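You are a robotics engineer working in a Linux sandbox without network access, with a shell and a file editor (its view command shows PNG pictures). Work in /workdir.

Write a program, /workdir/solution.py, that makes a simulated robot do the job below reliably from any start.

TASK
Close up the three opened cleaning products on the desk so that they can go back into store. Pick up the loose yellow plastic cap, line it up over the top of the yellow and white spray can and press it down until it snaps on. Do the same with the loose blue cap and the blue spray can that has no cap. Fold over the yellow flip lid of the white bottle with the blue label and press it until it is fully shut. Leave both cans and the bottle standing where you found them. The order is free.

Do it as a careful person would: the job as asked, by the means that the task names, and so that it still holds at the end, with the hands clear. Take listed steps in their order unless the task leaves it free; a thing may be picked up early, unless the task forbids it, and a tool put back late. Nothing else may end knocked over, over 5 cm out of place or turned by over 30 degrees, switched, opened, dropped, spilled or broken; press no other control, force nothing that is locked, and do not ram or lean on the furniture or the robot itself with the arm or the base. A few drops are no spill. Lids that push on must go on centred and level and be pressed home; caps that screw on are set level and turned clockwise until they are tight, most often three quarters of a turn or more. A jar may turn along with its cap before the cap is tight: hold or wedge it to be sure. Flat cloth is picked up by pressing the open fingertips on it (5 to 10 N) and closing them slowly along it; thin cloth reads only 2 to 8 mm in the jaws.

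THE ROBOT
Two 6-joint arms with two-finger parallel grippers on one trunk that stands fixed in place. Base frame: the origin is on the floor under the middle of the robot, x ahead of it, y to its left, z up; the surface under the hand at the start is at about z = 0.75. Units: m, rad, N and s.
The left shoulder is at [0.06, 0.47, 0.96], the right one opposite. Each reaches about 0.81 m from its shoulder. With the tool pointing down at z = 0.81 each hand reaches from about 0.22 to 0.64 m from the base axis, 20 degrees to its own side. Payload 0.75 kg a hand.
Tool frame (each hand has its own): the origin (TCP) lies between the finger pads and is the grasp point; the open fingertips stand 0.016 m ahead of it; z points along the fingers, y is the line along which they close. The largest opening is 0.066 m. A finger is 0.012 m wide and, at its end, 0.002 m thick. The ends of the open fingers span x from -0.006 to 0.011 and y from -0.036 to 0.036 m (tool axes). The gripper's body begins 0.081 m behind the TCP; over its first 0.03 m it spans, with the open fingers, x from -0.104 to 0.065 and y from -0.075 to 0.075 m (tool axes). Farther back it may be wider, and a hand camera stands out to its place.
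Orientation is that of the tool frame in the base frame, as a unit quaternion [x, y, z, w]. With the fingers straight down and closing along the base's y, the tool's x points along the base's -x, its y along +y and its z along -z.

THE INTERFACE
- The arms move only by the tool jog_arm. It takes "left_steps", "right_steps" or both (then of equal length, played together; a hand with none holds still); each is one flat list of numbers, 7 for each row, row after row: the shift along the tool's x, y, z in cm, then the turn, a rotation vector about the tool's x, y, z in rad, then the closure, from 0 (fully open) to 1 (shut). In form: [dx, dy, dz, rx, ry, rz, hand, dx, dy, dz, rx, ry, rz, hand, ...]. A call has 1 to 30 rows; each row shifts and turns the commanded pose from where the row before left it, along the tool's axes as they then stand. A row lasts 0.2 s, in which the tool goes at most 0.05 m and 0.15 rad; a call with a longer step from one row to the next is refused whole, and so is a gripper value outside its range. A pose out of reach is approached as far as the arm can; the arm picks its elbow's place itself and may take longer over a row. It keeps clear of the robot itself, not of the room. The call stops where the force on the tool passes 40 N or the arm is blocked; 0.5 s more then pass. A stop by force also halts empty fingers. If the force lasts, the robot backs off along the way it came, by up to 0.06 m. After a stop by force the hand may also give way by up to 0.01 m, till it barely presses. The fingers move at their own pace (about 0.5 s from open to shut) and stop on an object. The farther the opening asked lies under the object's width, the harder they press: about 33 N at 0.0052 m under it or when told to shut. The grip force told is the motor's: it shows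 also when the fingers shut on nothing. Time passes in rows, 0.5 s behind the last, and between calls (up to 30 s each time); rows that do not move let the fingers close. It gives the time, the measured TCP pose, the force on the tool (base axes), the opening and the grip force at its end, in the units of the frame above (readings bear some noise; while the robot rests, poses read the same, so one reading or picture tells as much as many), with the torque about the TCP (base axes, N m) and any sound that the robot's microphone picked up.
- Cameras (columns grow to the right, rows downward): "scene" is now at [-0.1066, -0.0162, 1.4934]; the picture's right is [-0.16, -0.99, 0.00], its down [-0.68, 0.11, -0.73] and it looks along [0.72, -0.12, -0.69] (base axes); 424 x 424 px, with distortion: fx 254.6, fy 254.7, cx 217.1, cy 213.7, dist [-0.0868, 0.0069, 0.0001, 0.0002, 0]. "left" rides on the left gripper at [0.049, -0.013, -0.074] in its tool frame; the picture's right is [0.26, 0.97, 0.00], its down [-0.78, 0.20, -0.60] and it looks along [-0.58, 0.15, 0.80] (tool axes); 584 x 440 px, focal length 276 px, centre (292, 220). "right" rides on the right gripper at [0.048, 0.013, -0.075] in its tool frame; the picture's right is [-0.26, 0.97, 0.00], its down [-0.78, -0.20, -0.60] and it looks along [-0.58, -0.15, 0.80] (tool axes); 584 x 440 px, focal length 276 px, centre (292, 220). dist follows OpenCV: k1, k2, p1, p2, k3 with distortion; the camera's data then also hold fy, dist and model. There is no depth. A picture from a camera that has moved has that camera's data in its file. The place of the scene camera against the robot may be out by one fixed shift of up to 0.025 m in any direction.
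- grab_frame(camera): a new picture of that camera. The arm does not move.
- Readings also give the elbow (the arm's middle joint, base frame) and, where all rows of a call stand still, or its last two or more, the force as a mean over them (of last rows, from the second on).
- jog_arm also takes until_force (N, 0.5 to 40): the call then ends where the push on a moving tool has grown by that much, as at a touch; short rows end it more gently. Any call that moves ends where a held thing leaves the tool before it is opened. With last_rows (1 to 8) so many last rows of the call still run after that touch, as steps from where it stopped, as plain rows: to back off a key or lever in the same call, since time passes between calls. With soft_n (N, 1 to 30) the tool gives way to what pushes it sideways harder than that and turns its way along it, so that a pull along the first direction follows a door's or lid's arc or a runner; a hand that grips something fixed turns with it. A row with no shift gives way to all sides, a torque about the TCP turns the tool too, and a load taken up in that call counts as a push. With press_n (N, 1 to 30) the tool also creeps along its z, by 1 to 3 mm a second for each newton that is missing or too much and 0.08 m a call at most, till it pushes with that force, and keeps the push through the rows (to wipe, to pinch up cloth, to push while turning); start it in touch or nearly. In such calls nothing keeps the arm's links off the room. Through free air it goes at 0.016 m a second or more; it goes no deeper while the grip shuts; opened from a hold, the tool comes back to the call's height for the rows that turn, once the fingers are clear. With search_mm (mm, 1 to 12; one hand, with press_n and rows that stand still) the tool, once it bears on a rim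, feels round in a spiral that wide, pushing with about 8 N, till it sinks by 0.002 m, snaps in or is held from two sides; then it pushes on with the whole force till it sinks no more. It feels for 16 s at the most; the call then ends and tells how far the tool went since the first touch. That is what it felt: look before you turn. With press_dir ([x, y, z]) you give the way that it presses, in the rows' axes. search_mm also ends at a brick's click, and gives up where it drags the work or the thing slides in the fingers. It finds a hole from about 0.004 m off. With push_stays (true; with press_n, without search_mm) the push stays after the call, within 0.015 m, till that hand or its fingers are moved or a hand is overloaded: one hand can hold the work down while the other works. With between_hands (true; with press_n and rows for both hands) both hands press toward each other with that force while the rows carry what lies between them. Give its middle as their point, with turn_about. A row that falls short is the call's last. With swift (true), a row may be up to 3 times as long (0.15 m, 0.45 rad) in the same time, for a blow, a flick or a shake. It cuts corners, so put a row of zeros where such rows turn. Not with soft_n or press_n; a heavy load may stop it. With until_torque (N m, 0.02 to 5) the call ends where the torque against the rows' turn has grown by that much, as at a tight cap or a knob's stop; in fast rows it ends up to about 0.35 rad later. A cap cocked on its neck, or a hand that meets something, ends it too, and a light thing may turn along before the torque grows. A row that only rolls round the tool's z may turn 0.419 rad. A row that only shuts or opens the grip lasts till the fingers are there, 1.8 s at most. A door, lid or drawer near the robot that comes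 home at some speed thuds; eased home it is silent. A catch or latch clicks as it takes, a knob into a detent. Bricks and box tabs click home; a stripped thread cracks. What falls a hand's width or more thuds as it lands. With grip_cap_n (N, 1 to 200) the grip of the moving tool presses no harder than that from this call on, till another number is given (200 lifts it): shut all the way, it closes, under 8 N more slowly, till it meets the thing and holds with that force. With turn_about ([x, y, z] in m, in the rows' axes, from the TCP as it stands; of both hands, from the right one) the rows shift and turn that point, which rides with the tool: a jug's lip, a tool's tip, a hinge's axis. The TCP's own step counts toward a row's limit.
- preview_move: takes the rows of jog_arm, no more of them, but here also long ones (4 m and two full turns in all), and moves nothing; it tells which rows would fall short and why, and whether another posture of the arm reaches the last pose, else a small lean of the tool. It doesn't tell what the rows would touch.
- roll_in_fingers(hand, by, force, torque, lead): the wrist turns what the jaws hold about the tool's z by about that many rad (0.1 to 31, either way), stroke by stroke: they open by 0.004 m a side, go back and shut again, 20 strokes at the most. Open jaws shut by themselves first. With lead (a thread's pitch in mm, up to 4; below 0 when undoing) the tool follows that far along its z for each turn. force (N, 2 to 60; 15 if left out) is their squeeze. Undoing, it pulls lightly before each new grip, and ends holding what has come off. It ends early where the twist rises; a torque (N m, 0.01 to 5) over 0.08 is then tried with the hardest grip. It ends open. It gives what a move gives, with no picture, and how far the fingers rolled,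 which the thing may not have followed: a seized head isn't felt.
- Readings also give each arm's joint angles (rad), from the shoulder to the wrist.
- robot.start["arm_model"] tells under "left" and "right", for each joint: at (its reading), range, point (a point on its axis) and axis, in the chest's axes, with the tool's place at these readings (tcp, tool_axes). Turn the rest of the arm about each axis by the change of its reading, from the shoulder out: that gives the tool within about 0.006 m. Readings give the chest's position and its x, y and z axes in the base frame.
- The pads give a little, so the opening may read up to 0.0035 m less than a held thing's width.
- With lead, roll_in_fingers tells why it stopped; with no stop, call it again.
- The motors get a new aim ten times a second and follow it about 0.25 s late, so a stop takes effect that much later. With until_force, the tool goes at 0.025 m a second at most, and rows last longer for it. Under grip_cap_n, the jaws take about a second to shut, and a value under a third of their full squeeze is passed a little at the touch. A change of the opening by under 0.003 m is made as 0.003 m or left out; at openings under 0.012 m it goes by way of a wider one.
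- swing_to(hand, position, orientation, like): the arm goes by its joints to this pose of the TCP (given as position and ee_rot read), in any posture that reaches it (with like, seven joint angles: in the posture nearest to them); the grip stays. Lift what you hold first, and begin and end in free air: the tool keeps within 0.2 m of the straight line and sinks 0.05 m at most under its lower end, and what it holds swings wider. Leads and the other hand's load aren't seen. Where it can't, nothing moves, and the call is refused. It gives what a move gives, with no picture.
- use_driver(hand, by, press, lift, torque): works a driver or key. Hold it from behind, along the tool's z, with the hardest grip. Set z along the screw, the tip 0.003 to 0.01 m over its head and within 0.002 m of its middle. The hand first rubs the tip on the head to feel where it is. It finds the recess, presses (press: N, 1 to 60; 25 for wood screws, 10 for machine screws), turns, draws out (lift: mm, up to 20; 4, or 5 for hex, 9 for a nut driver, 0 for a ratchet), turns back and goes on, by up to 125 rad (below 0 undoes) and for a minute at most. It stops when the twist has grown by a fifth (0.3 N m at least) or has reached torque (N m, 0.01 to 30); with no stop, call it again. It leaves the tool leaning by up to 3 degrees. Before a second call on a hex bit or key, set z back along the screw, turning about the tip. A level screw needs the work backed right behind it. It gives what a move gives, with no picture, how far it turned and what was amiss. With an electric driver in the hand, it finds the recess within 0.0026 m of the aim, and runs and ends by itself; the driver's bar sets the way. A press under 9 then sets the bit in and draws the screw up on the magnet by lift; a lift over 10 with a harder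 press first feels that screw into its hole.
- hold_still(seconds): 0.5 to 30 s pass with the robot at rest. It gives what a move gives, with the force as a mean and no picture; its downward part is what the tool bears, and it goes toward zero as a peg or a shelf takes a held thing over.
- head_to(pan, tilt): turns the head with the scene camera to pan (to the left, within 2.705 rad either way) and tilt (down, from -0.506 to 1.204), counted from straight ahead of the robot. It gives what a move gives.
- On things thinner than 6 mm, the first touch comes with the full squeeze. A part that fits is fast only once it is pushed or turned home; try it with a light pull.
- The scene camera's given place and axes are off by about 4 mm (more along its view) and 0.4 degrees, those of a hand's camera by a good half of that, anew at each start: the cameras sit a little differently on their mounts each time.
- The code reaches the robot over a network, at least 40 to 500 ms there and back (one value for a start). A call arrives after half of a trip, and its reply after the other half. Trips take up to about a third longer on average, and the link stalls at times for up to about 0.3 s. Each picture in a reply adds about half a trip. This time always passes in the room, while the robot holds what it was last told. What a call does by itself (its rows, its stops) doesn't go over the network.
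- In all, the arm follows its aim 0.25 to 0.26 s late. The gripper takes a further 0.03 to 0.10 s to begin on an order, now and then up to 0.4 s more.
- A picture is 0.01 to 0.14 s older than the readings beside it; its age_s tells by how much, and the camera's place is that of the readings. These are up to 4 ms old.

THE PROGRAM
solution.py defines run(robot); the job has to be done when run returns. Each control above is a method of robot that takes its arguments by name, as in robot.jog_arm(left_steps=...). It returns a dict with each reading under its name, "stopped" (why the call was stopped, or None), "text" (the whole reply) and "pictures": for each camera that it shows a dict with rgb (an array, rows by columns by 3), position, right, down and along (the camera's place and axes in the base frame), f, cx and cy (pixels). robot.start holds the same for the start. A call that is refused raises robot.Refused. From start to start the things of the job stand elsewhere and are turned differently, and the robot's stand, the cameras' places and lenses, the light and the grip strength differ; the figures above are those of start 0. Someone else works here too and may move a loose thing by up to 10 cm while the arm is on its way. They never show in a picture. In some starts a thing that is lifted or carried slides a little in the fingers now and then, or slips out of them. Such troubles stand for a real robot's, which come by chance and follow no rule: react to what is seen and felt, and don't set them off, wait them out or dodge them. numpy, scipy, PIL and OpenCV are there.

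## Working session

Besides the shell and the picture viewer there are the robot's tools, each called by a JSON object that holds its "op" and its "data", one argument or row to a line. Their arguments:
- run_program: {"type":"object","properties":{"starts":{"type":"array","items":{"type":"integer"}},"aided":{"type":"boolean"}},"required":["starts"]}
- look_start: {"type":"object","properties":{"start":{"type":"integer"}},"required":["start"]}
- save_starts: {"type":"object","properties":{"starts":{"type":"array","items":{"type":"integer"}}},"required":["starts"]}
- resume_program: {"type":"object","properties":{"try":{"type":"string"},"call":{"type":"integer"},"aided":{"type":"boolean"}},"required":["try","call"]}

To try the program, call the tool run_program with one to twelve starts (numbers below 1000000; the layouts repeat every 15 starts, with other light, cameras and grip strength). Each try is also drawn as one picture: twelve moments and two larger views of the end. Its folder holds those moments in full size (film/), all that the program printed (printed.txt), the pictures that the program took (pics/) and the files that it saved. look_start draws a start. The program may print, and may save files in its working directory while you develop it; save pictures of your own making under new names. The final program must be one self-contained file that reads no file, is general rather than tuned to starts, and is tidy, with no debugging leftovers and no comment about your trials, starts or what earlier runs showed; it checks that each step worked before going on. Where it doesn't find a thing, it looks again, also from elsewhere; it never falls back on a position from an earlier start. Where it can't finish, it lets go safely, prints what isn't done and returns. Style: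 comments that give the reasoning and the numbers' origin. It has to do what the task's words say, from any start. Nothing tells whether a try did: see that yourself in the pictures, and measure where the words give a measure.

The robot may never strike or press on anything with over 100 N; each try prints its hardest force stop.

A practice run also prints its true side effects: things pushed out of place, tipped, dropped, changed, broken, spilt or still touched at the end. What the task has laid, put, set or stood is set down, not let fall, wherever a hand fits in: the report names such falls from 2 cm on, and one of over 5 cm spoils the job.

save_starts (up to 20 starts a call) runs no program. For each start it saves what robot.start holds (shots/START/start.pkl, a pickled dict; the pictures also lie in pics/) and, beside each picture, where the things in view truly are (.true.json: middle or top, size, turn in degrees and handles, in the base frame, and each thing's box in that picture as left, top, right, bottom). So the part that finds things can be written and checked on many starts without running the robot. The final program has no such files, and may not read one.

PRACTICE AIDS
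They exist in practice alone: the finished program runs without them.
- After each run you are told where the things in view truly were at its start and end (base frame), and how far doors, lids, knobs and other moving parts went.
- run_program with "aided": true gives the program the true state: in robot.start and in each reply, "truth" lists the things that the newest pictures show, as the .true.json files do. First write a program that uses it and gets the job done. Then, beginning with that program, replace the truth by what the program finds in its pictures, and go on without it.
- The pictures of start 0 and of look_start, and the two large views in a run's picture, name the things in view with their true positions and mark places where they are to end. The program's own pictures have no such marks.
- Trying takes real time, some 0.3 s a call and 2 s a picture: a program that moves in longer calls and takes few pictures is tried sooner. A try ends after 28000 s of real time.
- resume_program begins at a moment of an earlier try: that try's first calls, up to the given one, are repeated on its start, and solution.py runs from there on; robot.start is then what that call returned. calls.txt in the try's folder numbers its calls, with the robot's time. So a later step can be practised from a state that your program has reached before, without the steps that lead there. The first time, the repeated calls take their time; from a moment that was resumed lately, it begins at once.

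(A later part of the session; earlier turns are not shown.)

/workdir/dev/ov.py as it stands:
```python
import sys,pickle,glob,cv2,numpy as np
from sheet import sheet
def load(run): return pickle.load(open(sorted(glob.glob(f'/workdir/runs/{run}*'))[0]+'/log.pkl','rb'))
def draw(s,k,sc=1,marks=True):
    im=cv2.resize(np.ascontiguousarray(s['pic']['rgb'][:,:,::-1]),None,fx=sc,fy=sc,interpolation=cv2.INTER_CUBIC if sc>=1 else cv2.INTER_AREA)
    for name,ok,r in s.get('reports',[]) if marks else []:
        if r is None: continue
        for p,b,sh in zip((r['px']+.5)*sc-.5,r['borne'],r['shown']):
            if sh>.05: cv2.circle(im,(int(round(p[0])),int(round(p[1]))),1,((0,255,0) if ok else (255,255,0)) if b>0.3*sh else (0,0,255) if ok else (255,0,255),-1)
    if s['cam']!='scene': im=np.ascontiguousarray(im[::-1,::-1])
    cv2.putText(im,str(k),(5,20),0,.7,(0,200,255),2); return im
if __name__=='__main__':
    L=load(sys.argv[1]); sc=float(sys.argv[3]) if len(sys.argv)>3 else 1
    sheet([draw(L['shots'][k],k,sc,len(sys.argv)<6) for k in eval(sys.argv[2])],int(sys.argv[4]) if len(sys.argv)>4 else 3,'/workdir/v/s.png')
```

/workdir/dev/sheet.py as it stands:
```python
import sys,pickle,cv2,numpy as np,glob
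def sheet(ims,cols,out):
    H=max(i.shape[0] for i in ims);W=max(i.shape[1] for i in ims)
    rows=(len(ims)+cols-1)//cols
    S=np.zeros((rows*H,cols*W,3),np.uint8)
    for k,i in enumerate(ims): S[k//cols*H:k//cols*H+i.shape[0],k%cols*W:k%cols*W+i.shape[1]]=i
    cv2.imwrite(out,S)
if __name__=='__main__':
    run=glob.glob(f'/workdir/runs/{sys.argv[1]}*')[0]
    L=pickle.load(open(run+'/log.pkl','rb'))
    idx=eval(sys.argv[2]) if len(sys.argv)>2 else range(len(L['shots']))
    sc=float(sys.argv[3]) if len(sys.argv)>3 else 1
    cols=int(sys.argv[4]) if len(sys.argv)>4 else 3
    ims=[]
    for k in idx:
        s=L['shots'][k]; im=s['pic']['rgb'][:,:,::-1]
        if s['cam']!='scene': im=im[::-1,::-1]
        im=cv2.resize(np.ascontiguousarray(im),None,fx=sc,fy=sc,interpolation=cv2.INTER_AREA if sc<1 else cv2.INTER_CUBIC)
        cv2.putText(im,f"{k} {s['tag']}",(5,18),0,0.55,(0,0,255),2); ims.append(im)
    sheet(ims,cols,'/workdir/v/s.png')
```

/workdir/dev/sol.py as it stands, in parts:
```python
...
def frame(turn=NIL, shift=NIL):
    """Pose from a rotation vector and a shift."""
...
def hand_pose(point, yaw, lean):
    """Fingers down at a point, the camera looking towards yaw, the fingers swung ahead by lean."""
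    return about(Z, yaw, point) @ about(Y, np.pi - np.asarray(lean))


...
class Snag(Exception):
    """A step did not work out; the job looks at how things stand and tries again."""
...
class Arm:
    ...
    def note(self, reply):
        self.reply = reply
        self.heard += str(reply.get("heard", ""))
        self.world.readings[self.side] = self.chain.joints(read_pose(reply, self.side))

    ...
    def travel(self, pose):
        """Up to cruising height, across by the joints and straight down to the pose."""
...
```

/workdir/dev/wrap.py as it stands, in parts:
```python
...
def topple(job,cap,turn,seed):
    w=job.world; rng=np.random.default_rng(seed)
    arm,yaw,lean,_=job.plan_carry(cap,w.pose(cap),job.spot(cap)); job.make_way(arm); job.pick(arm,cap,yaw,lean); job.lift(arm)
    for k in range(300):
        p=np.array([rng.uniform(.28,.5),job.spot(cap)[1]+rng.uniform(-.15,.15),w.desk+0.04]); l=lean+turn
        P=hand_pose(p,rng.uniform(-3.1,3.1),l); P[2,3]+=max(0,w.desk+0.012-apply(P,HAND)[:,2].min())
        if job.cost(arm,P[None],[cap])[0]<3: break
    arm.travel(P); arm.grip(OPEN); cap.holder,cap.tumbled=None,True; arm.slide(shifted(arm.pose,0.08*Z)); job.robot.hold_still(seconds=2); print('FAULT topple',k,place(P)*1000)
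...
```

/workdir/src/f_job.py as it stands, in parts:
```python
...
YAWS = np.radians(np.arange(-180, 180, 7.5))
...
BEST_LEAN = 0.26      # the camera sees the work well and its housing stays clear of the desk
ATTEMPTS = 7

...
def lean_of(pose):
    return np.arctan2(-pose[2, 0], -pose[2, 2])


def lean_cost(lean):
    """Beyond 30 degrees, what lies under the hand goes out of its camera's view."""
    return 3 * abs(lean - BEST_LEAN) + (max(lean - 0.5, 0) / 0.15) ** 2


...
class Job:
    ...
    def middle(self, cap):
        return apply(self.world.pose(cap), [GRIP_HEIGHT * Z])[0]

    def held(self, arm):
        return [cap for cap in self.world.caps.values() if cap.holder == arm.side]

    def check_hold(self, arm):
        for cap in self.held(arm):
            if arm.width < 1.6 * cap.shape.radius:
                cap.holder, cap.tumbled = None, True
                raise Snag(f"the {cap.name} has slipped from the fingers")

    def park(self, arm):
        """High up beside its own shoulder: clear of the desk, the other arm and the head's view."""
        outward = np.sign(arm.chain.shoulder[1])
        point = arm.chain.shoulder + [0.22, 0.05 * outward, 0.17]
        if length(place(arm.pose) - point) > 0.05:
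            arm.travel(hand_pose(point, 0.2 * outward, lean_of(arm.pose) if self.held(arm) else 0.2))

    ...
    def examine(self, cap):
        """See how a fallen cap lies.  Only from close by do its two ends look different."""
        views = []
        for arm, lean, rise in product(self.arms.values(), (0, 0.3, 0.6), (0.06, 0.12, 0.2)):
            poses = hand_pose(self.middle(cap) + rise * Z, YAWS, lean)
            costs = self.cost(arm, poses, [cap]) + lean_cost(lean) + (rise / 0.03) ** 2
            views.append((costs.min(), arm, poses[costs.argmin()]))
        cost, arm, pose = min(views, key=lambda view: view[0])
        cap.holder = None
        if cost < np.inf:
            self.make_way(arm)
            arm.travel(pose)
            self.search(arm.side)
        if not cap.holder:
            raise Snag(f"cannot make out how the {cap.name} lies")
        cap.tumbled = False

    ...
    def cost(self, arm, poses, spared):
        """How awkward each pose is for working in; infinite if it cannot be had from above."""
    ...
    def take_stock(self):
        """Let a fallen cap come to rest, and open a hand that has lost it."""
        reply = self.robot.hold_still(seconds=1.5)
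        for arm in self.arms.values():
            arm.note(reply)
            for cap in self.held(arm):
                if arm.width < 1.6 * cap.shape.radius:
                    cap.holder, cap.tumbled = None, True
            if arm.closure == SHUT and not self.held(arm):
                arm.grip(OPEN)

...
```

```bash
cd /workdir; cat src/d_world.py; cat dev/wrapper_solution.py; cat dev/final.py dev/build.sh
```

```text
# --------------------------------------------------------------------------------- the world

DESK_HEIGHT = 0.75   # as told; the filter refines it

# The share of an outline that edges bear out (0 for no fit), whether that is nearly all of it that
# is in view, the linear measurement that those edges make, and the belief that follows from it.
Fit = namedtuple("Fit", "merit clear measurement belief")


class Thing:
    """A can or a cap.  Its state is a shift and a turn from `base`, in the frame of `holder`."""

    def __init__(self, name, shape, slot, paint=None):
        self.name, self.shape, self.slot = name, shape, slot
        self.paint = paint      # the colour that fills the whole outline, if one does
        self.holder = None      # "desk", a hand's name or another thing; None while not found
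        self.base = frame()
        self.tumbled = False    # whether it may have come to lie on its side or its top

    def parts(self, pose, states):
        """The solids whose outlines are fitted, with their poses."""
        return [(self.shape, pose)]

    def bulk(self, pose, states):
        """The solids that hide what lies behind."""
        return self.parts(pose, states)


class Bottle(Thing):
    """Told by its yellow collar and lid.  The last number of its state is the lid's angle."""

    def parts(self, pose, states):
        lid = about(Y, states[:, self.slot][:, 6], HINGE) @ frame(shift=-HINGE[0] * X)
        return [(COLLAR, pose), (LID, pose @ lid)]

    def bulk(self, pose, states):
        return self.parts(pose, states) + [(BOTTLE_BODY, pose)]


class Sight:
    """A thing's outline in a picture, for each of a stack of states."""

    def __init__(self, world, picture, thing, states):
        camera, pose = world.camera(picture, states), world.pose(thing, states)
        parts = [(shape, inverse(camera) @ part) for shape, part in thing.parts(pose, states)]
        strokes, covered, inward = [], [], []
        for shape, part in parts:
            ends = [apply(part, end) for end in shape.outline(place(inverse(part)))]
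            strokes.append([picture.project(end) for end in ends])
            inward.append(strokes[-1][0].mean(axis=1, keepdims=True) - strokes[-1][0])
            # Where the solids of one thing overlap, there is no edge to be seen.
            covered.append(np.zeros(ends[0].shape[:2], bool))
            for other, at in parts:
                if other is not shape:
                    covered[-1] |= other.in_line(place(inverse(at)), apply(inverse(at), ends[0]))
        first, last = np.concatenate(strokes, axis=2)
        self.colours = np.concatenate([shape.colour for shape, _ in parts])
        self.sides = np.concatenate([shape.side for shape, _ in parts])
        self.lengths = length(last - first) * STROKE + 1e-9
        self.normals = (last - first)[..., ::-1] * [-STROKE, STROKE] / self.lengths[..., None]
        self.pixels = (first + last) / 2 + states[:, None, world.slots["halo"]] * self.normals
        self.covered, self.inward, self.paint = np.hstack(covered), np.hstack(inward), thing.paint
        self.distance = length((place(pose) - place(camera))[:, None, :2])
        # A stroke counts by the length it stands for, but no more than a usual one.
        self.weights = np.minimum(self.lengths / self.lengths.mean(axis=1, keepdims=True), 1)

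    def shown(self, picture, screen):
        """Which strokes are in view.  A hand's camera may have the black robot behind a thing as
        well as before it, so there this is judged inside the outline."""
        probes = self.pixels + (1.5 if picture.camera == "scene" else -4) * self.normals
        return ~self.covered & (screen[picture.lookup(probes)] > self.distance)

    def filled(self, picture):
        """For each stroke, how far (0 to 1) the thing's paint shows just inside it."""
        if self.paint is None:
            return np.ones(self.weights.shape)
        # Two places are tried, since glare washes the colour out here and there.
        tints = [picture.tints[self.paint][picture.lookup(self.pixels + share * self.inward)]
                 for share in (0.1, 0.35)]
        return np.clip(np.maximum(*tints) / 0.2 - 0.9, 0, 1)


class Belief:
    """A Gaussian over the state."""

    def __init__(self, mean, covariance):
        self.mean, self.covariance = mean, covariance

    def root(self):
        values, vectors = np.linalg.eigh(self.covariance)
        return vectors * np.sqrt(np.maximum(values, 0))

    def widened(self, slot, sigmas):
        extra = np.zeros(len(self.mean))
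        extra[slot] = np.square(sigmas)
        return Belief(self.mean, self.covariance + np.diag(extra))

    def restarted(self, slot, values, sigmas):
        mean, covariance = self.mean.copy(), self.covariance.copy()
        mean[slot] = values
        covariance[slot] = covariance[:, slot] = 0
        return Belief(mean, covariance).widened(slot, sigmas)

    def given(self, slopes, targets):
        """The belief after measuring slopes @ state = targets with unit noise, and its misfit
        (minus twice the log of the evidence)."""
        root = self.root()
        slopes, errors = slopes @ root, targets - slopes @ self.mean
        firmness = np.eye(len(root)) + slopes.T @ slopes
        step = np.linalg.solve(firmness, slopes.T @ errors)
        misfit = errors @ (errors - slopes @ step) + np.linalg.slogdet(firmness)[1]
        return Belief(self.mean + root @ step, root @ np.linalg.solve(firmness, root.T)), misfit


class World:
    """What is believed about the robot's errors and the things' places, and its upkeep."""

    # One sigma of what is unknown at first, from the robot's data: the hands lie 2 to 6 degrees
    # from their readings, nearly all of it in the wrist; the cameras sit some 4 mm and 0.4 degrees
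    # off, the scene camera up to 25 mm more.  Mounts are a turn and a shift in the camera's axes.
    JOINTS = np.radians([1.0, 0.6, 0.6, 2.3, 2.3, 3.0])
    HAND_MOUNT = [0.004] * 3 + [0.002, 0.002, 0.005]
    SCENE_MOUNT = [0.006] * 3 + [0.012] * 3
    SLACK = [0.002] * 3 + [0.0006] * 3   # what changes from picture to picture, such as sag
    HALO = 0.3                           # blur makes all outlines look this much fatter or thinner
    DRIFT = 0.0015                       # the joints' offsets change a little with the posture
    CREEP = [0.0003] * 3 + [0.006] * 3 + [0]   # and a held cap gives a little in the pads
    MOVED = [0.05, 0.05, 0, 0, 0, 0.3, 0]   # someone may shift a thing by 0.1 m
    SLID = [0.005] * 3 + [0.15] * 3 + [0]
    SEATED = [0, 0, CAP_SEAT, 0, 0, 0, 0], [0.001, 0.001, 0.002, 0.02, 0.02, 0, 0]
    PERCHED = [0, 0, CAP_SEAT + 0.004, 0, 0, 0, 0], [0.008, 0.008, 0.008, 0.3, 0.3, 0, 0]

    def __init__(self, start):
        sigmas, self.slots = [], {}

        def add(name, values):
            self.slots[name] = slice(len(sigmas), len(sigmas) + len(values))
            sigmas.extend(values)
            return self.slots[name]

        self.chains, self.mounts, self.fingers = {}, {}, {}
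        for side in ("left", "right"):
            self.chains[side] = Chain(start["arm_model"][side], np.array(start["chest position"]))
            self.mounts[side] = (inverse(read_pose(start, side))
                                 @ Picture(side, start["pictures"][side]).pose)
            add(side, self.JOINTS)
            add(side + " mount", self.HAND_MOUNT)
        add("scene mount", self.SCENE_MOUNT)
        add("slack", self.SLACK)
        add("halo", [self.HALO])
        add("desk", [0.008])
        slot = add("fingers", [0] * 7)
        for side in self.chains:
            self.fingers[side] = Thing("fingers", Fingertips(), slot)
            self.fingers[side].holder = side
        self.cans, self.caps = {}, {}
        for colour, word in ((YELLOW, "yellow"), (BLUE, "blue")):
            self.cans[colour] = Thing(word + " can", can_shape(colour), add(word + " can", [0] * 7))
            self.caps[colour] = Thing(word + " cap", cap_shape(colour), add(word + " cap", [0] * 7),
                                      colour)
        self.bottle = Bottle("bottle", BOTTLE_BODY, add("bottle", [0] * 7), YELLOW)
        self.things = [*self.cans.values(), self.bottle, *self.caps.values()]
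        self.belief = Belief(np.zeros(len(sigmas)), np.diag(np.square(sigmas)))
        self.readings = {side: chain.joints(read_pose(start, side))
                         for side, chain in self.chains.items()}
        self.random = np.random.default_rng(0)
        self.reports = [] #DEV

    # Poses, for a stack of states.

    def tool(self, side, states):
        return self.chains[side].tool(self.readings[side] + states[..., self.slots[side]])

    def camera(self, picture, states):
        side = picture.camera
        pose = picture.pose if side == "scene" else self.tool(side, states) @ self.mounts[side]
        error = states[:, self.slots[side + " mount"]] + states[:, self.slots["slack"]]
        return pose @ frame(error[:, :3], error[:, 3:])

    def pose(self, thing, states=None):
        states = self.belief.mean if states is None else states
        if isinstance(thing.holder, Thing):
            holder = self.pose(thing.holder, states)
        elif thing.holder in self.chains:
            holder = self.tool(thing.holder, states)
        else:
            holder = frame(shift=(DESK_HEIGHT + states[..., self.slots["desk"]]) * Z)
        own = states[..., thing.slot]
        return holder @ frame(own[..., 3:6], own[..., :3]) @ thing.base

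    @property
    def desk(self):
        return DESK_HEIGHT + self.belief.mean[self.slots["desk"]][0]

    def columns(self, thing):
        """Upright cylinders (middle, radius, top) that together enclose a thing."""
        states = self.belief.mean[None]
        for shape, part in thing.bulk(self.pose(thing, states), states):
            points = apply(part[0], shape.hull)
            middle = points[:, :2].mean(axis=0)
            yield middle, length(points[:, :2] - middle).max(), points[:, 2].max()
        if thing in self.cans.values():
            yield middle, 0.01, self.desk + CAN_HEIGHT

    def put(self, thing, holder, values, sigmas, base=frame()):
        thing.holder, thing.base = holder, base
        self.belief = self.belief.restarted(thing.slot, values, sigmas)

    # Fitting.

    def screen(self, picture, thing, state):
        """For each pixel, the distance from which on it is hidden by the robot or another thing."""
        screen = np.where(picture.robot, -1, np.inf)
        if thing.holder == picture.camera:
            return screen
        camera = self.camera(picture, state[None])
        for other in self.things:
            if other.holder and other not in (thing, thing.holder):
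                pose = self.pose(other, state[None])
                # Nothing can stand within 0.03 m before a thing's middle: that is ruled out too.
                behind = length((place(pose) - place(camera))[0, :2]) - 0.03
                for shape, part in other.bulk(pose, state[None]):
                    mask = picture.silhouette(shape, inverse(camera) @ part)
                    screen[mask] = np.minimum(screen[mask], behind * (other.holder != picture.camera))
        return screen

    def search(self, picture, thing, belief, screen):
        """The state, drawn from the belief and refined, whose outline meets the most edges."""
        root = belief.root()

        def scores(draws, spread):
            sight = Sight(self, picture, thing, belief.mean + draws @ root.T)
            shown = sight.shown(picture, screen)
            strength = picture.edge_near(sight.pixels, sight.normals * sight.sides[:, None],
                                         sight.colours, spread) * sight.filled(picture)
            weights = sight.weights * np.where(sight.colours == PLAIN, 0.4, 1)
            return (weights * np.where(shown, strength, 0.3)).sum(1) / (weights.sum(1) + 1e-9)

        def noise(count):
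            return self.random.normal(size=(count, len(root)))

        trial = Sight(self, picture, thing, belief.mean + noise(40) @ root.T)
        scatter = length(trial.pixels.std(axis=0)).max()
        if scatter < 3:
            return belief.mean
        spread = int(np.clip(np.median(trial.lengths.sum(axis=1)) / 60, 2, 8))
        draws = 1.3 * noise(int(np.clip(6 * (scatter / spread) ** 2, 500, 20000)))
        jitter = np.array([0.5, 2 * spread / scatter, spread / scatter / 2]).clip(0, 0.5)
        for spread in (spread, spread, max(spread // 2, 1), 1, 1):
            merit = np.concatenate([scores(some, spread)
                                    for some in np.array_split(draws, len(draws) // 500)])
            best = draws[np.argsort(-merit)[:30]]
            draws = np.vstack([best] + [np.tile(best, (8, 1)) + size * noise(240) for size in jitter])
            jitter = jitter * 0.6
        return belief.mean + root @ best[0]

    def lock(self, picture, thing, belief, screen, expected=False):
        """Fit the outline to the picture's edges.  Less evidence convinces where the thing was
        expected: a can under a held cap shows little, and its white back hardly any edge."""
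        state = self.search(picture, thing, belief, screen)
        nudges = np.vstack([np.zeros(len(state)), 1e-5 * np.eye(len(state))])
        for reach in (6, 4, 3, 2, 2):
            sight = Sight(self, picture, thing, state + nudges)
            pixels, normals = sight.pixels[0], sight.normals[0]
            edges, strength = picture.find_edges(pixels, normals, sight.colours * sight.sides, reach)
            shown = sight.weights[0] * sight.shown(picture, screen)[0]
            gaps = ((edges - sight.pixels) * normals).sum(axis=-1)
            slopes = (gaps[0] - gaps[1:]).T / 1e-5
            # Neighbouring strokes err alike, so each counts as good to 1 px only.
            weights = np.sqrt(shown * strength / (1 + (3 * gaps[0] / reach) ** 2))
            measurement = weights[:, None] * slopes, weights * (gaps[0] + slopes @ state)
            state = belief.given(*measurement)[0].mean
        borne = shown * (abs(gaps[0]) < 1.2) * (strength > 0.3)
        tinted = sight.colours != PLAIN
        self.report = dict(sight=sight, borne=borne, shown=shown, edges=edges, gaps=gaps[0], state=state, #DEV
                           seen=shown.sum() / sight.weights[0].sum(), #DEV
                           good=borne[tinted].sum() / (shown[tinted].sum() + 1e-9), #DEV
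                           fill=shown @ sight.filled(picture)[0] / (shown.sum() + 1e-9), #DEV
                           all=borne.sum() / (shown.sum() + 1e-9)) #DEV
        self.reports.append([thing.name, False, self.report]) #DEV
        in_view, borne_out, coloured = (0.1, 0.5, 2) if expected else (0.3, 0.62, 6)
        if (shown.sum() > in_view * sight.weights[0].sum() and borne.sum() > borne_out * shown.sum()
                and shown @ sight.filled(picture)[0] > 0.55 * shown.sum()
                and borne[tinted].sum() >= max(0.35 * shown[tinted].sum(), coloured * tinted.any())):
            self.reports[-1][1] = True #DEV
            return Fit(borne.sum() / sight.weights[0].sum(), borne.sum() > 0.8 * shown.sum(),
                       measurement, belief.given(*measurement)[0])
        # A further search should not end on this spot again.
        for shape, part in thing.parts(self.pose(thing, state[None]), state[None]):
            screen[picture.silhouette(shape, inverse(self.camera(picture, state[None])) @ part)] = -1
        return Fit(0, False, None, belief)

    def loosened(self, belief, thing):
        """The belief if the thing has been shifted on the desk or has slid in the fingers."""
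        return belief.widened(thing.slot, self.MOVED if thing.holder == "desk" else self.SLID)

    def observe(self, picture, wanted=()):
        """Learn from a picture; gives the things that it shows.  The wanted ones are also looked
        for where they may have got to unnoticed."""
        prior = self.belief.restarted(self.slots["slack"], 0, self.SLACK)
        prior = prior.restarted(self.slots["halo"], 0, self.HALO)
        if picture.camera in self.chains:
            tool = picture.pose @ inverse(self.mounts[picture.camera])
            self.readings[picture.camera] = self.chains[picture.camera].joints(tool)
            prior = prior.widened(self.slots[picture.camera], self.DRIFT)
        for thing in self.things:
            if thing.holder in self.chains:
                prior = prior.widened(thing.slot, self.CREEP)
        belief, seen = prior, {}
        self.reports = [] #DEV
        for thing in [*wanted, *(t for t in self.things if t.holder and t not in wanted)]:
            screen = self.screen(picture, thing, belief.mean)
            fit = self.lock(picture, thing, belief, screen.copy(), thing in wanted)
            for _ in range(2 if thing in wanted and not fit.clear else 0):
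                other = self.lock(picture, thing, self.loosened(belief, thing), screen)
                if other.merit > fit.merit + 0.1:
                    fit = other
                    break
            if fit.merit:
                seen[thing], belief = fit.measurement, fit.belief
        if seen:
            # A thing counts as moved if that explains the picture far (e to the 5) better.
            measurement = [np.concatenate(column) for column in zip(*seen.values())]
            while True:
                self.belief, misfit = prior.given(*measurement)
                others = {thing: self.loosened(prior, thing).given(*measurement)[1] for thing in seen}
                moved = min(others, key=others.get)
                if others[moved] > misfit - 10:
                    break
                prior = self.loosened(prior, moved)
                self.reports.append((moved.name + " moved", True, None)) #DEV
        return list(seen)

    def pixels(self, picture, x, y, height):
        """Where the picture has these places over the desk, and whether that is inside it."""
        points = np.stack(np.broadcast_arrays(x, y, self.desk + height), axis=-1)
        pixels = picture.project(apply(inverse(self.camera(picture, self.belief.mean[None])), points))
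        return pixels, ((pixels > 0) & (pixels < picture.size)).all(axis=-1)

    def patches(self, picture, colour, height):
        """Places over the desk at which, at this height, the picture shows 2 cm2 of a colour."""
        x, y = np.mgrid[0.08:0.76:0.005, -0.75:0.75:0.005]
        pixels, inside = self.pixels(picture, x, y, height)
        mask = inside & (picture.tints[colour][picture.lookup(pixels)] > 0.35)
        count, labels = cv2.connectedComponents(mask.astype(np.uint8))
        patches = [labels == k for k in range(1, count)]
        return [(x[patch].mean(), y[patch].mean()) for patch in patches if patch.sum() >= 8]

    def guesses(self, picture, thing):
        """Where to look for a thing whose place is not known, as arguments of `put`."""
        if thing is self.bottle:
            # The hinge may be on any side.  An opened lid stands a little past upright.
            return [("desk", [*spot, 0, 0, 0, yaw, angle], [0.02, 0.02, 0, 0, 0, 1, 0.3])
                    for spot in self.patches(picture, YELLOW, HINGE[2] + 0.008)
                    for yaw, angle in ((0, 1.9), (2.1, 1.9), (-2.1, 1.9), (0, 0.5))]
        if thing.paint is None:
            # A can may show its white back, so all that the arms reach is searched, piece by piece.
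            x, y = np.mgrid[0.28:0.6:0.24, -0.48:0.5:0.24]
            inside = self.pixels(picture, x, y, 0.1)[1]
            return [("desk", [*spot, 0, 0, 0, 0, 0], [0.08, 0.08, 0, 0, 0, 0, 0])
                    for spot in zip(x[inside], y[inside])]
        can, half = self.cans[thing.paint], thing.shape.top / 2
        lies = [(0, 0, frame())]   # each a yaw, its sigma and a base
        if thing.tumbled:
            on_side = about(Y, np.pi / 2, [-half, 0, thing.shape.radius])
            lies += [(0, 0, about(Y, np.pi, 2 * half * Z))]
            lies += [(quarter * np.pi / 2, 0.5, on_side) for quarter in range(4)]
        return [("desk", [*spot, 0, 0, 0, yaw, 0], [0.02, 0.02, 0, 0, 0, sigma, 0], base)
                for spot in self.patches(picture, thing.paint, half) for yaw, sigma, base in lies
                ] + [(can, *self.PERCHED)] * bool(can.holder)

    def discover(self, picture):
        """Look for the things whose place is not known.  Each gets the best of its guesses.  The
        clear cases go first, so that a half-hidden thing is not taken for another."""
        for bar in (0.8, 0):
            for thing in [thing for thing in self.things if not thing.holder]:
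                prior, best = self.belief, (bar, None, thing.base, self.belief)
                for guess in self.guesses(picture, thing):
                    self.belief = prior
                    self.put(thing, *guess)
                    screen = self.screen(picture, thing, self.belief.mean)
                    fit = self.lock(picture, thing, self.belief, screen)
                    if fit.merit > best[0]:
                        best = fit.merit, thing.holder, thing.base, fit.belief
                _, thing.holder, thing.base, self.belief = best

    def gauge(self, picture):
        """Learn the mount of a hand's camera from the open fingertips; tells whether it could."""
        belief = self.belief.restarted(self.slots["slack"], 0, 0)
        fingers = self.fingers[picture.camera]
        fit = self.lock(picture, fingers, belief, np.full(picture.robot.shape, np.inf))
        self.belief = fit.belief
        return fit.merit > 0

import sys; sys.path.insert(0,'/workdir/dev')
from wrap import run
import re,glob
src=''.join(open(f).read() for f in sorted(glob.glob('/workdir/src/[a-z]_*.py')))
out=''.join(l for l in src.splitlines(True) if not l.rstrip().endswith('#DEV'))
out=re.sub(r'\n{4,}','\n\n\n',out)
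open('/workdir/solution.py','w').write(out)
compile(out,'solution.py','exec')
print(len(out.splitlines()),'lines; longest',max(map(len,out.splitlines())), 'debug' in out, 'report' in out)
cd /workdir/src && cat [a-z]_*.py > /workdir/dev/sol.py
```

```bash
cd /workdir; cat dev/wrap.py; cat dev/su.py; cat dev/fl.py; ls; ls runs 2>/dev/null | tail -20
```

```text
import sys,pickle,time,traceback,importlib
import numpy as np
np.set_printoptions(linewidth=220,suppress=True,precision=1)
import sol
from sol import *
def rep(reports): return ' | '.join(f"{n} {'OK' if ok else '--'} "+(f"{r['seen']:.2f}/{r['good']:.2f}/{r['all']:.2f}/{r['fill']:.2f}" if r else '') for n,ok,r in reports if r is None or r['seen']>0.05)
class Rec:
    def __init__(s,robot):
        s.drop=None; s.now=[]; s.robot=robot; s.start=robot.start; s.Refused=robot.Refused; s.calls=[]; s.truth={}; s.t=0; s.shots=[]; s.note(robot.start); s.r=robot.start
    def note(s,r):
        s.t=r.get('time',s.t)
        if r.get('truth'): s.now=r['truth']
    def __getattr__(s,name):
        def f(**kw):
            fake=False
            if name=='jog_arm' and s.drop is not None:
                skip,share=s.drop
                if skip: s.drop=(skip-1,share)
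                else:
                    s.drop=None; key=list(kw)[0]; rows=np.array(kw[key]).reshape(-1,7); k=min(int(share*len(rows)),24)
                    rows=np.vstack([rows,np.zeros((6,7))])[:k+6]; rows[k:k+3,6]=0.05; rows[k+3:,6]=1; rows[k+3:,:6]=0
                    kw={key:rows.ravel().tolist()}; fake=True
            r=getattr(s.robot,name)(**kw)
            if fake: r['stopped']='the held thing left the tool'; print('FAULT drop',r[key[:-6]+'_position'])
            s.calls.append((name,kw,r)); s.note(r)
            if 'time' in r: s.r=r
            if name=='grab_frame': s.shots.append(dict(cam=kw['camera'],pic=r['pictures'][kw['camera']],truth=r.get('truth'),tag=str(len(s.calls)),r=s.r))
            if r.get('heard') or r.get('stopped'): print('   !!',len(s.calls),r.get('heard'),r.get('stopped'))
            return r
        return f
def tru(rec):
    return ' '.join(f"{t['name'].split()[-2] if ' ' in t['name'] else 'cap'}{np.array(t['centre'])*1000}"+(f"t{t['tilt']}" if t.get('tilt') else '')+(f"a{t['now']}" if 'now' in t else '') for t in getattr(rec,'now',[]) if 'can' in t['name'] or 'lid' in t['name'] or 'cream' in t['name'])
def topple(job,cap,turn,seed):
    w=job.world; rng=np.random.default_rng(seed)
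    arm,yaw,lean,_=job.plan_carry(cap,w.pose(cap),job.spot(cap)); job.make_way(arm); job.pick(arm,cap,yaw,lean); job.lift(arm)
    for k in range(300):
        p=np.array([rng.uniform(.28,.5),job.spot(cap)[1]+rng.uniform(-.15,.15),w.desk+0.04]); l=lean+turn
        P=hand_pose(p,rng.uniform(-3.1,3.1),l); P[2,3]+=max(0,w.desk+0.012-apply(P,HAND)[:,2].min())
        if job.cost(arm,P[None],[cap])[0]<3: break
    arm.travel(P); arm.grip(OPEN); cap.holder,cap.tumbled=None,True; arm.slide(shifted(arm.pose,0.08*Z)); job.robot.hold_still(seconds=2); print('FAULT topple',k,place(P)*1000)
def hook(rec):
    def keep(w):
        rec.shots[-1]['reports']=[(n,ok,None if r is None else dict(px=r['sight'].pixels[0],borne=r['borne'],shown=r['shown'],gaps=r['gaps'],seen=r['seen'],good=r['good'],all=r['all'])) for n,ok,r in w.reports]
        rec.shots[-1]['belief']=w.belief; rec.shots[-1]['holders']=[(getattr(t.holder,'name',t.holder),t.base) for t in w.things]
    import os,re
    faults=eval(open('/workdir/dev/faults.txt').read()); counts={}
    me=faults.get(int(os.getcwd().split('start')[-1]),[])
    def inject(kind,a):
        # a fault: (name of wanted thing, held?, n-th such look, action, args)
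        if kind=='look': job,arm,wanted=a; keys=[(t.name,t.holder==arm.side) for t in wanted]
        elif kind in('survey','seat'): job=a[0]; keys=[(kind,False)]
        else: return
        for k in keys:
            counts[k]=counts.get(k,0)+1
            for name,held,n,act,*args in me:
                if (name,held)==k and n==counts[k]:
                    w=job.world; N={t.name:t for t in w.things}
                    if act=='drop': rec.drop=tuple(args)
                    if act=='shift': w.belief.mean[N[args[0]].slot][:2]+=args[1:3]; print('FAULT shift',args)
                    if act=='exec': exec(args[0],dict(globals(),job=job,w=w,N=N,rec=rec))
    def debug(kind,*a):
        show(kind,*a); inject(kind,a)
    def show(kind,*a):
        head=f'[{len(rec.calls)} p{len(rec.shots)-1} t{rec.t:.0f}] {kind}'
        if kind=='look':
            job,arm,wanted=a; w=job.world; keep(w); rec.shots[-1]['wanted']=[t.name for t in wanted]
            print(head,arm.side,rep(w.reports)); print('        tcp',place(arm.pose)*1000,'dq',np.degrees(arm.offsets),*[f'{t.name}{job.spot(t)*1000} tilt {np.degrees(np.arccos(min(1,w.pose(t)[2,2]))):.1f}' for t in wanted if t.holder])
        elif kind=='survey':
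            job=a[0]; w=job.world; keep(w); print(head,rep(w.reports)); print('       ',*[f'{t.name}{job.spot(t)*1000}'+(f'ax{w.pose(t)[:3,2]}' if tilt_of(w.pose(t))>0.1 else '') for t in w.things if t.holder],w.belief.mean[w.bottle.slot][5:]); print('        true',tru(rec))
        elif kind=='plan': print(head,round(a[0][0],2),a[0][1].side,np.degrees(a[0][2:]))
        elif kind=='press':
            arm,target,beyond=a; print(head,(place(arm.pose)-place(target))*1000,f'beyond {beyond*1000:.1f}',arm.reply[arm.side+'_force'],[x for x in tru(rec).split(']') if 0] or '',max([t.get('tilt',0) for t in rec.now]+[0]))
        elif kind=='grasp': print(head,(place(a[1].pose)-place(a[2]))*1000,np.degrees(turn_of(a[1].pose@inverse(a[2]))),tru(rec))
        elif kind=='lid': print(head,(apply(a[1].pose,[FINGERTIP,FINGERTIP*[1,-1,1]])-apply(a[0].world.pose(a[0].world.bottle),[HINGE])[0]).ravel()*1000,np.degrees(a[0].lid_angle()).round(),tru(rec))
        elif kind=='seat': print(head,a[1],a[2],a[3][:3]*1000,np.degrees(a[3][3:]),tru(rec))
        else: print(head,*a)
    sol.debug=debug
def run(robot):
    rec=Rec(robot); hook(rec); t0=time.process_time(); out=sys.stdout; sys.stdout=open('debug.txt','w')
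    try: sol.run(rec)
    except Exception: traceback.print_exc(file=sys.stdout)
    finally:
        print('LAST',tru(rec)); print('END t',rec.t,'calls',len(rec.calls),'pics',len(rec.shots),'cpu',round(time.process_time()-t0))
        sys.stdout.close(); sys.stdout=out
        print(''.join(l[:140].rstrip()+'\n' for l in open('debug.txt') if l.startswith(('Trying','Not done','Traceback','END','FAULT'))) [-900:])
        pickle.dump(dict(start=rec.start,calls=rec.calls,shots=rec.shots),open('log.pkl','wb'))
import sys,glob,pickle,re,numpy as np
np.set_printoptions(linewidth=220,suppress=True,precision=0)
for d in sorted(glob.glob(f'/workdir/runs/{sys.argv[1]}_*'),key=lambda d:int(d.split('start')[-1])):
    L=pickle.load(open(d+'/log.pkl','rb')); txt=open(d+'/debug.txt').read()
    heard=[(k+1,r['heard']) for k,(n,kw,r) in enumerate(L['calls']) if r.get('heard')]
    plans=' '.join(re.sub(r'[ .]+',',',m[2]).strip(',')+m[1][0].upper()+f'({m[0]})' for m in re.findall(r'plan (\S+) (\w+) \[(.*)\]',txt))
    moved=re.findall(r'\[(\d+) p(\d+).*?((?:\w+ )?\w+) moved',txt)
    low=min((r['all'],n,k) for k,s in enumerate(L['shots']) for n,ok,r in s.get('reports',[]) if r and ok and n in s.get('wanted',[]))
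    fails=[(k,n) for k,s in enumerate(L['shots']) for n in s.get('wanted',[]) if any(n==m and not ok for m,ok,r in s['reports'])]
    seats=[l.split('seat')[1].split('polish')[0].split('fresh')[0].split('flip')[0] for l in txt.split('\n') if ' seat ' in l]
    seats=[np.array([float(x) for x in re.findall(r'-?\d+\.\d*',s)]) for s in seats]
    fz=max(float(m) for m in re.findall(r'press .*?\] beyond \S+ \[\S+ \S+ (\S+)\]',txt) or [0])
    print(d.split('start')[-1],plans,'|',','.join(h for k,h in heard),f'| Fz {fz:.0f} | low {low[0]:.2f} {low[1]} p{low[2]} | seats',' '.join(f'a{s[6]:.0f}' if s[2]<50 else f'{s[2]-164:.1f}/{np.hypot(s[3],s[4]):.1f}' for s in seats),'| moved',[f'p{p} {n}' for c,p,n in moved],'fails',fails,'tries',txt.count('Trying'),'NOT DONE'*('Not done' in txt),'CRASH'*('Traceback' in txt))
import sys,re
for run in sys.argv[1:]:
    print('==',run)
    for l in open(f'/workdir/runs/{run}/debug.txt'):
        l=l.rstrip()
        if ' survey ' in l:
            m=re.findall(r'(\w)\w+ cap (OK|--) ([\d.]+)/[\d.]+/([\d.]+)',l); print(l.split(']')[0]+']',' '.join(f"{c}{float(a)*float(b):.2f}" for c,ok,a,b in m if ok=='OK'))
        elif l.startswith('        yellow can['): print('      ',' '.join(re.findall(r'\w+ cap\[.*?\](?:ax\[.*?\])?',l)))
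        elif l.startswith('        true'): print('       true',' '.join(re.findall(r'cap\[.*?\](?:t\d+)?',l)))
        elif re.search('Trying|FAULT|Not done| plan |!!',l): print(l[:110])
dev
pics
runs
shots
solution.py
src
start0
tab.py
v
018_start37
018_start38
018_start39
018_start41
019_start100003
019_start200011
019_start300029
019_start400037
019_start500041
019_start5007
019_start600053
019_start64230
019_start700066
019_start7015
019_start800078
019_start900089
020_start38
020_start43
020_start45
020_start47
```

```bash
cd /workdir; python dev/fl.py 020_start45 020_start47 020_start38 | cut -c1-170
```

```text
== 020_start45
[5 p0 t12] y0.99 b0.99
       yellow cap[263.2 -61.1 754.3] blue cap[ 262.  -283.3  754.3]
       true cap[ 270. -280.  776.]
[5 p0 t12] plan 0.44 left [ 20.  -90.3]
   !! 18 click None
[22 p5 t49] plan 0.45 right [150.  15. 150.]
FAULT topple 6 [ 433.2 -126.5  815.7]
[49 p9 t113] plan 0.83 right [157.5  15.  157.5]
Trying again: the right arm stopped: right hand out of reach, approached as far as the arm can
[67 p13 t161] plan 0.16 left [ 15.  -90.5]
Trying again: the right arm stopped: right hand out of reach, approached as far as the arm can
[69 p13 t165] plan 0.16 left [ 15.  -90.5]
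Trying again: the right arm stopped: right hand out of reach, approached as far as the arm can
[71 p13 t170] plan 0.16 left [ 15.  -90.5]
Trying again: the right arm stopped: right hand out of reach, approached as far as the arm can
[73 p13 t174] plan 0.16 left [ 15.  -90.5]
Trying again: the right arm stopped: right hand out of reach, approached as far as the arm can
[75 p13 t178] plan 0.16 left [ 15.  -90.5]
Trying again: the right arm stopped: right hand out of reach, approached as far as the arm can
[77 p13 t182] plan 0.16 left [ 15.  -90.5]
Trying again: the right arm stopped: right hand out of reach, approached as far as the arm can
Not done: the bottle's flip lid is not shut
[92 p15 t220] b0.99 y0.99 y0.99 y0.95 y1.00 y1.00 y0.94
       yellow cap[ 375.1 -148.4  778.4]ax[-0.9  0.4  0. ] blue cap[ 262.1 -287.5  751. ]
       true cap[ 259. -283.  776.]
[95 p16 t231] y0.80
       yellow cap[ 350.8 -137.6  802.1]ax[ 0.  0. -1.] blue cap[ 261.7 -287.9  751.5]
       true cap[ 349. -135.  776.]t180 cap[ 259. -283.  776.]
[95 p16 t231] plan 3.49 right [-22.5  28.6 127.5]
[95 p16 t231] plan 0.21 right [-22.5  15.   22.5]
Trying again: the yellow cap first had to be stood up within reach
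[122 p22 t297] y0.58 y0.46 y0.46 y0.58 y0.58 y0.46 y0.46 y0.58
       yellow cap[320.3 -88.9 778.1]ax[ 0.6 -0.8  0. ] blue cap[ 261.6 -286.6  750.7]
       true cap[ 331. -107.  778.]t90 cap[ 259. -283.  776.]
[122 p22 t297] plan 4.24 right [125.8  28.6 127.5]
[122 p22 t297] plan 0.21 right [-22.5  15.   22.5]
Trying again: the yellow cap first had to be stood up within reach
[156 p28 t376] y0.49 y0.51 y0.49 y0.46
       yellow cap[ 342.1 -126.6  750.8] blue cap[ 261.3 -286.7  750.8]
       true cap[ 338. -124.  776.] cap[ 259. -283.  776.]
[156 p28 t376] plan 0.2 right [-22.5  15.   22.5]
   !! 192 snap None
[200 p37 t464] plan 0.39 right [165.  15.  15.]
   !! 238 snap None
== 020_start47
[5 p0 t11] y0.99 y0.99 b0.99
       yellow cap[291.3 -33.8 755.2] blue cap[ 289.1 -255.6  755.2]
       true 
[5 p0 t11] plan 0.49 left [ 20.  -91.6]
   !! 18 click None
[22 p5 t45] plan 1.28 left [-120.   15. -120.]
Trying again: the left arm stopped: left hand out of reach, approached as far as the arm can
[35 p9 t78] plan 0.19 left [ 15.  -90.7]
Trying again: the yellow cap needs a new grip
[64 p15 t125] plan 1.54 right [22.5 10.  52.5]
   !! 107 snap None
[115 p24 t208] plan 0.27 right [150.  15.  30.]
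   !! 159 snap None
== 020_start38
[5 p0 t8] y0.99 b0.99
       yellow cap[276.  -62.9 752.5] blue cap[ 276.1 -286.2  752.5]
       true cap[ 270. -280.  776.]
[5 p0 t8] plan 0.55 left [ 20.  -89.6]
   !! 18 click None
[23 p5 t41] plan 0.22 right [142.5  15.   37.5]
FAULT drop [0.362, -0.2004, 0.9881]
   !! 52 None the held thing left the tool
Trying again: the right arm stopped: the held thing left the tool
[58 p13 t105] b0.97 y0.26 y0.38 y0.51 y0.47 y0.42 y0.45 y0.87
       yellow cap[ 361.3 -203.5  914.3] blue cap[ 267.9 -282.7  749.7]
       true cap[ 367. -203.  941.] cap[ 270. -280.  776.]
[58 p13 t105] plan 0.02 right [37.5 15.  37.5]
   !! 83 snap None
[91 p18 t149] plan 2.71 right [120.   30.  -37.5]
   !! 134 snap None
```

```bash
cd /workdir; python dev/ov.py 020_start45 "[16,22,28]" 0.8 3
```

```text
(no output)
```

View /workdir/v/s.png

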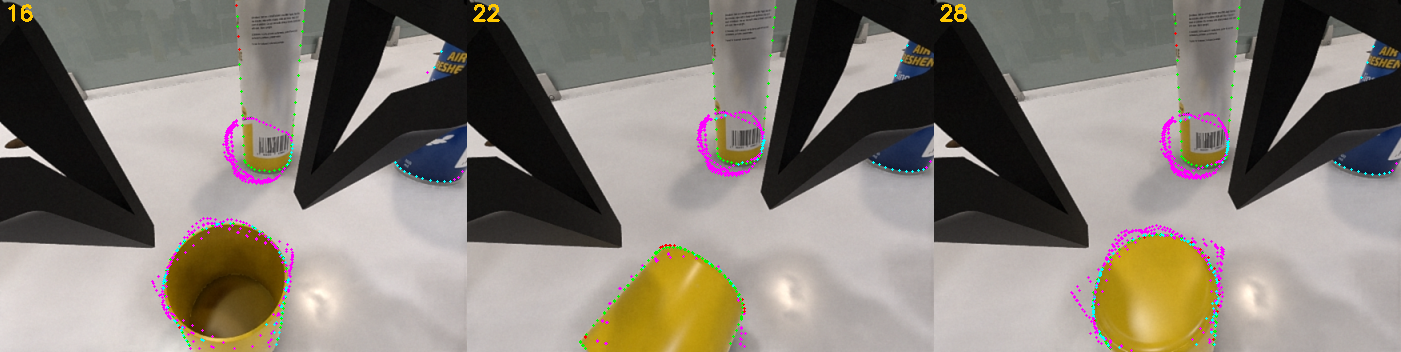

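```bash
cd /workdir; python - <<'E'
p='src/f_job.py'; s=open(p).read()
def rep(a,b):
    global s
    assert s.count(a)==1,(s.count(a),a)
    s=s.replace(a,b)
rep("""            arm.travel(hand_pose(point, 0.2 * outward, lean_of(arm.pose) if self.held(arm) else 0.2))""",
"""            arm.travel(hand_pose(point, 0.2 * outward, BEST_LEAN))""")
rep("""        for arm, lean, rise in product(self.arms.values(), (0, 0.3, 0.6), (0.06, 0.12, 0.2)):
            poses = hand_pose(self.middle(cap) + rise * Z, YAWS, lean)
            costs = self.cost(arm, poses, [cap]) + lean_cost(lean) + (rise / 0.03) ** 2
""","""        for arm, lean, back in product(self.arms.values(), (0, 0.3, 0.6), (0.07, 0.12, 0.2)):
            poses = hand_pose(self.middle(cap), YAWS, lean) @ frame(shift=-back * Z)
            costs = self.cost(arm, poses, [cap]) + lean_cost(lean) + (back / 0.03) ** 2
""")
rep("""    def check_hold(self, arm):
        for cap in self.held(arm):
            if arm.width < 1.6 * cap.shape.radius:
                cap.holder, cap.tumbled = None, True
                raise Snag(f"the {cap.name} has slipped from the fingers")
""","""    def slipped(self, arm):
        \"\"\"Whether the fingers have lost their cap: it is 55 mm wide and gives by some 5 mm.\"\"\"
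        lost = [cap for cap in self.held(arm) if arm.width < 1.6 * cap.shape.radius]
        for cap in lost:
            cap.holder, cap.tumbled = None, True
        return bool(lost)

    def check_hold(self, arm):
        if self.slipped(arm):
            raise Snag(f"the cap has slipped from the {arm.side} hand")
""")
rep("""            arm.note(reply)
            for cap in self.held(arm):
                if arm.width < 1.6 * cap.shape.radius:
                    cap.holder, cap.tumbled = None, True
            if arm.closure""","""            arm.note(reply)
            self.slipped(arm)
            if arm.closure""")
rep("ATTEMPTS = 7","ATTEMPTS = 8          # a cap that has fallen on its top takes four")
open(p,'w').write(s)
E
sh dev/build.sh
python - <<'E'
import pickle,glob
import numpy as np
ws=[]
for d in glob.glob('/workdir/runs/019_*'):
    L=pickle.load(open(d+'/log.pkl','rb'))
    for n,kw,r in L['calls']:
        for s in('left','right'):
            w=r.get(s+'_grip_width')
            if w is not None and w<0.062: ws.append(w)
print(np.percentile(ws,[0,5,50,95,100]))
E
cat > dev/faults.txt <<'E'
{48:[('yellow cap',False,1,'shift','yellow cap',0.06,0.07)],
 49:[('yellow can',False,1,'shift','yellow can',-0.06,0.07)],
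 50:[('blue can',False,2,'shift','blue can',0.05,-0.08)],
 51:[('bottle',False,1,'shift','bottle',0.07,0.06)],
 52:[('blue cap',False,2,'shift','blue cap',0.03,-0.04)],
 53:[('survey',False,1,'shift','yellow cap',0.07,0.07),('survey',False,1,'shift','blue cap',-0.05,0.08),('survey',False,1,'shift','blue can',-0.07,-0.07),('survey',False,1,'shift','bottle',0.03,-0.09)],
 36:[('yellow cap',True,1,'drop',1,0.5)],
 45:[('seat',False,1,'exec',"topple(job,N['yellow cap'],-1.3,3)")]}
E
cp dev/wrapper_solution.py solution.py
```

```text
Traceback (most recent call last):
  File "<stdin>", line 5, in <module>
ModuleNotFoundError: No module named 'sol'
```

```bash
cd /workdir/dev; python - <<'E'
import pickle,glob
import numpy as np
ws=[]
for d in glob.glob('/workdir/runs/019_*'):
    L=pickle.load(open(d+'/log.pkl','rb'))
    for n,kw,r in L['calls']:
        for s in('left','right'):
            w=r.get(s+'_grip_width')
            if w is not None and w<0.062: ws.append(w)
print(np.percentile(ws,[0,5,50,95,100]))
E
```

```text
[0.0549 0.0549 0.0553 0.0559 0.0564]
```

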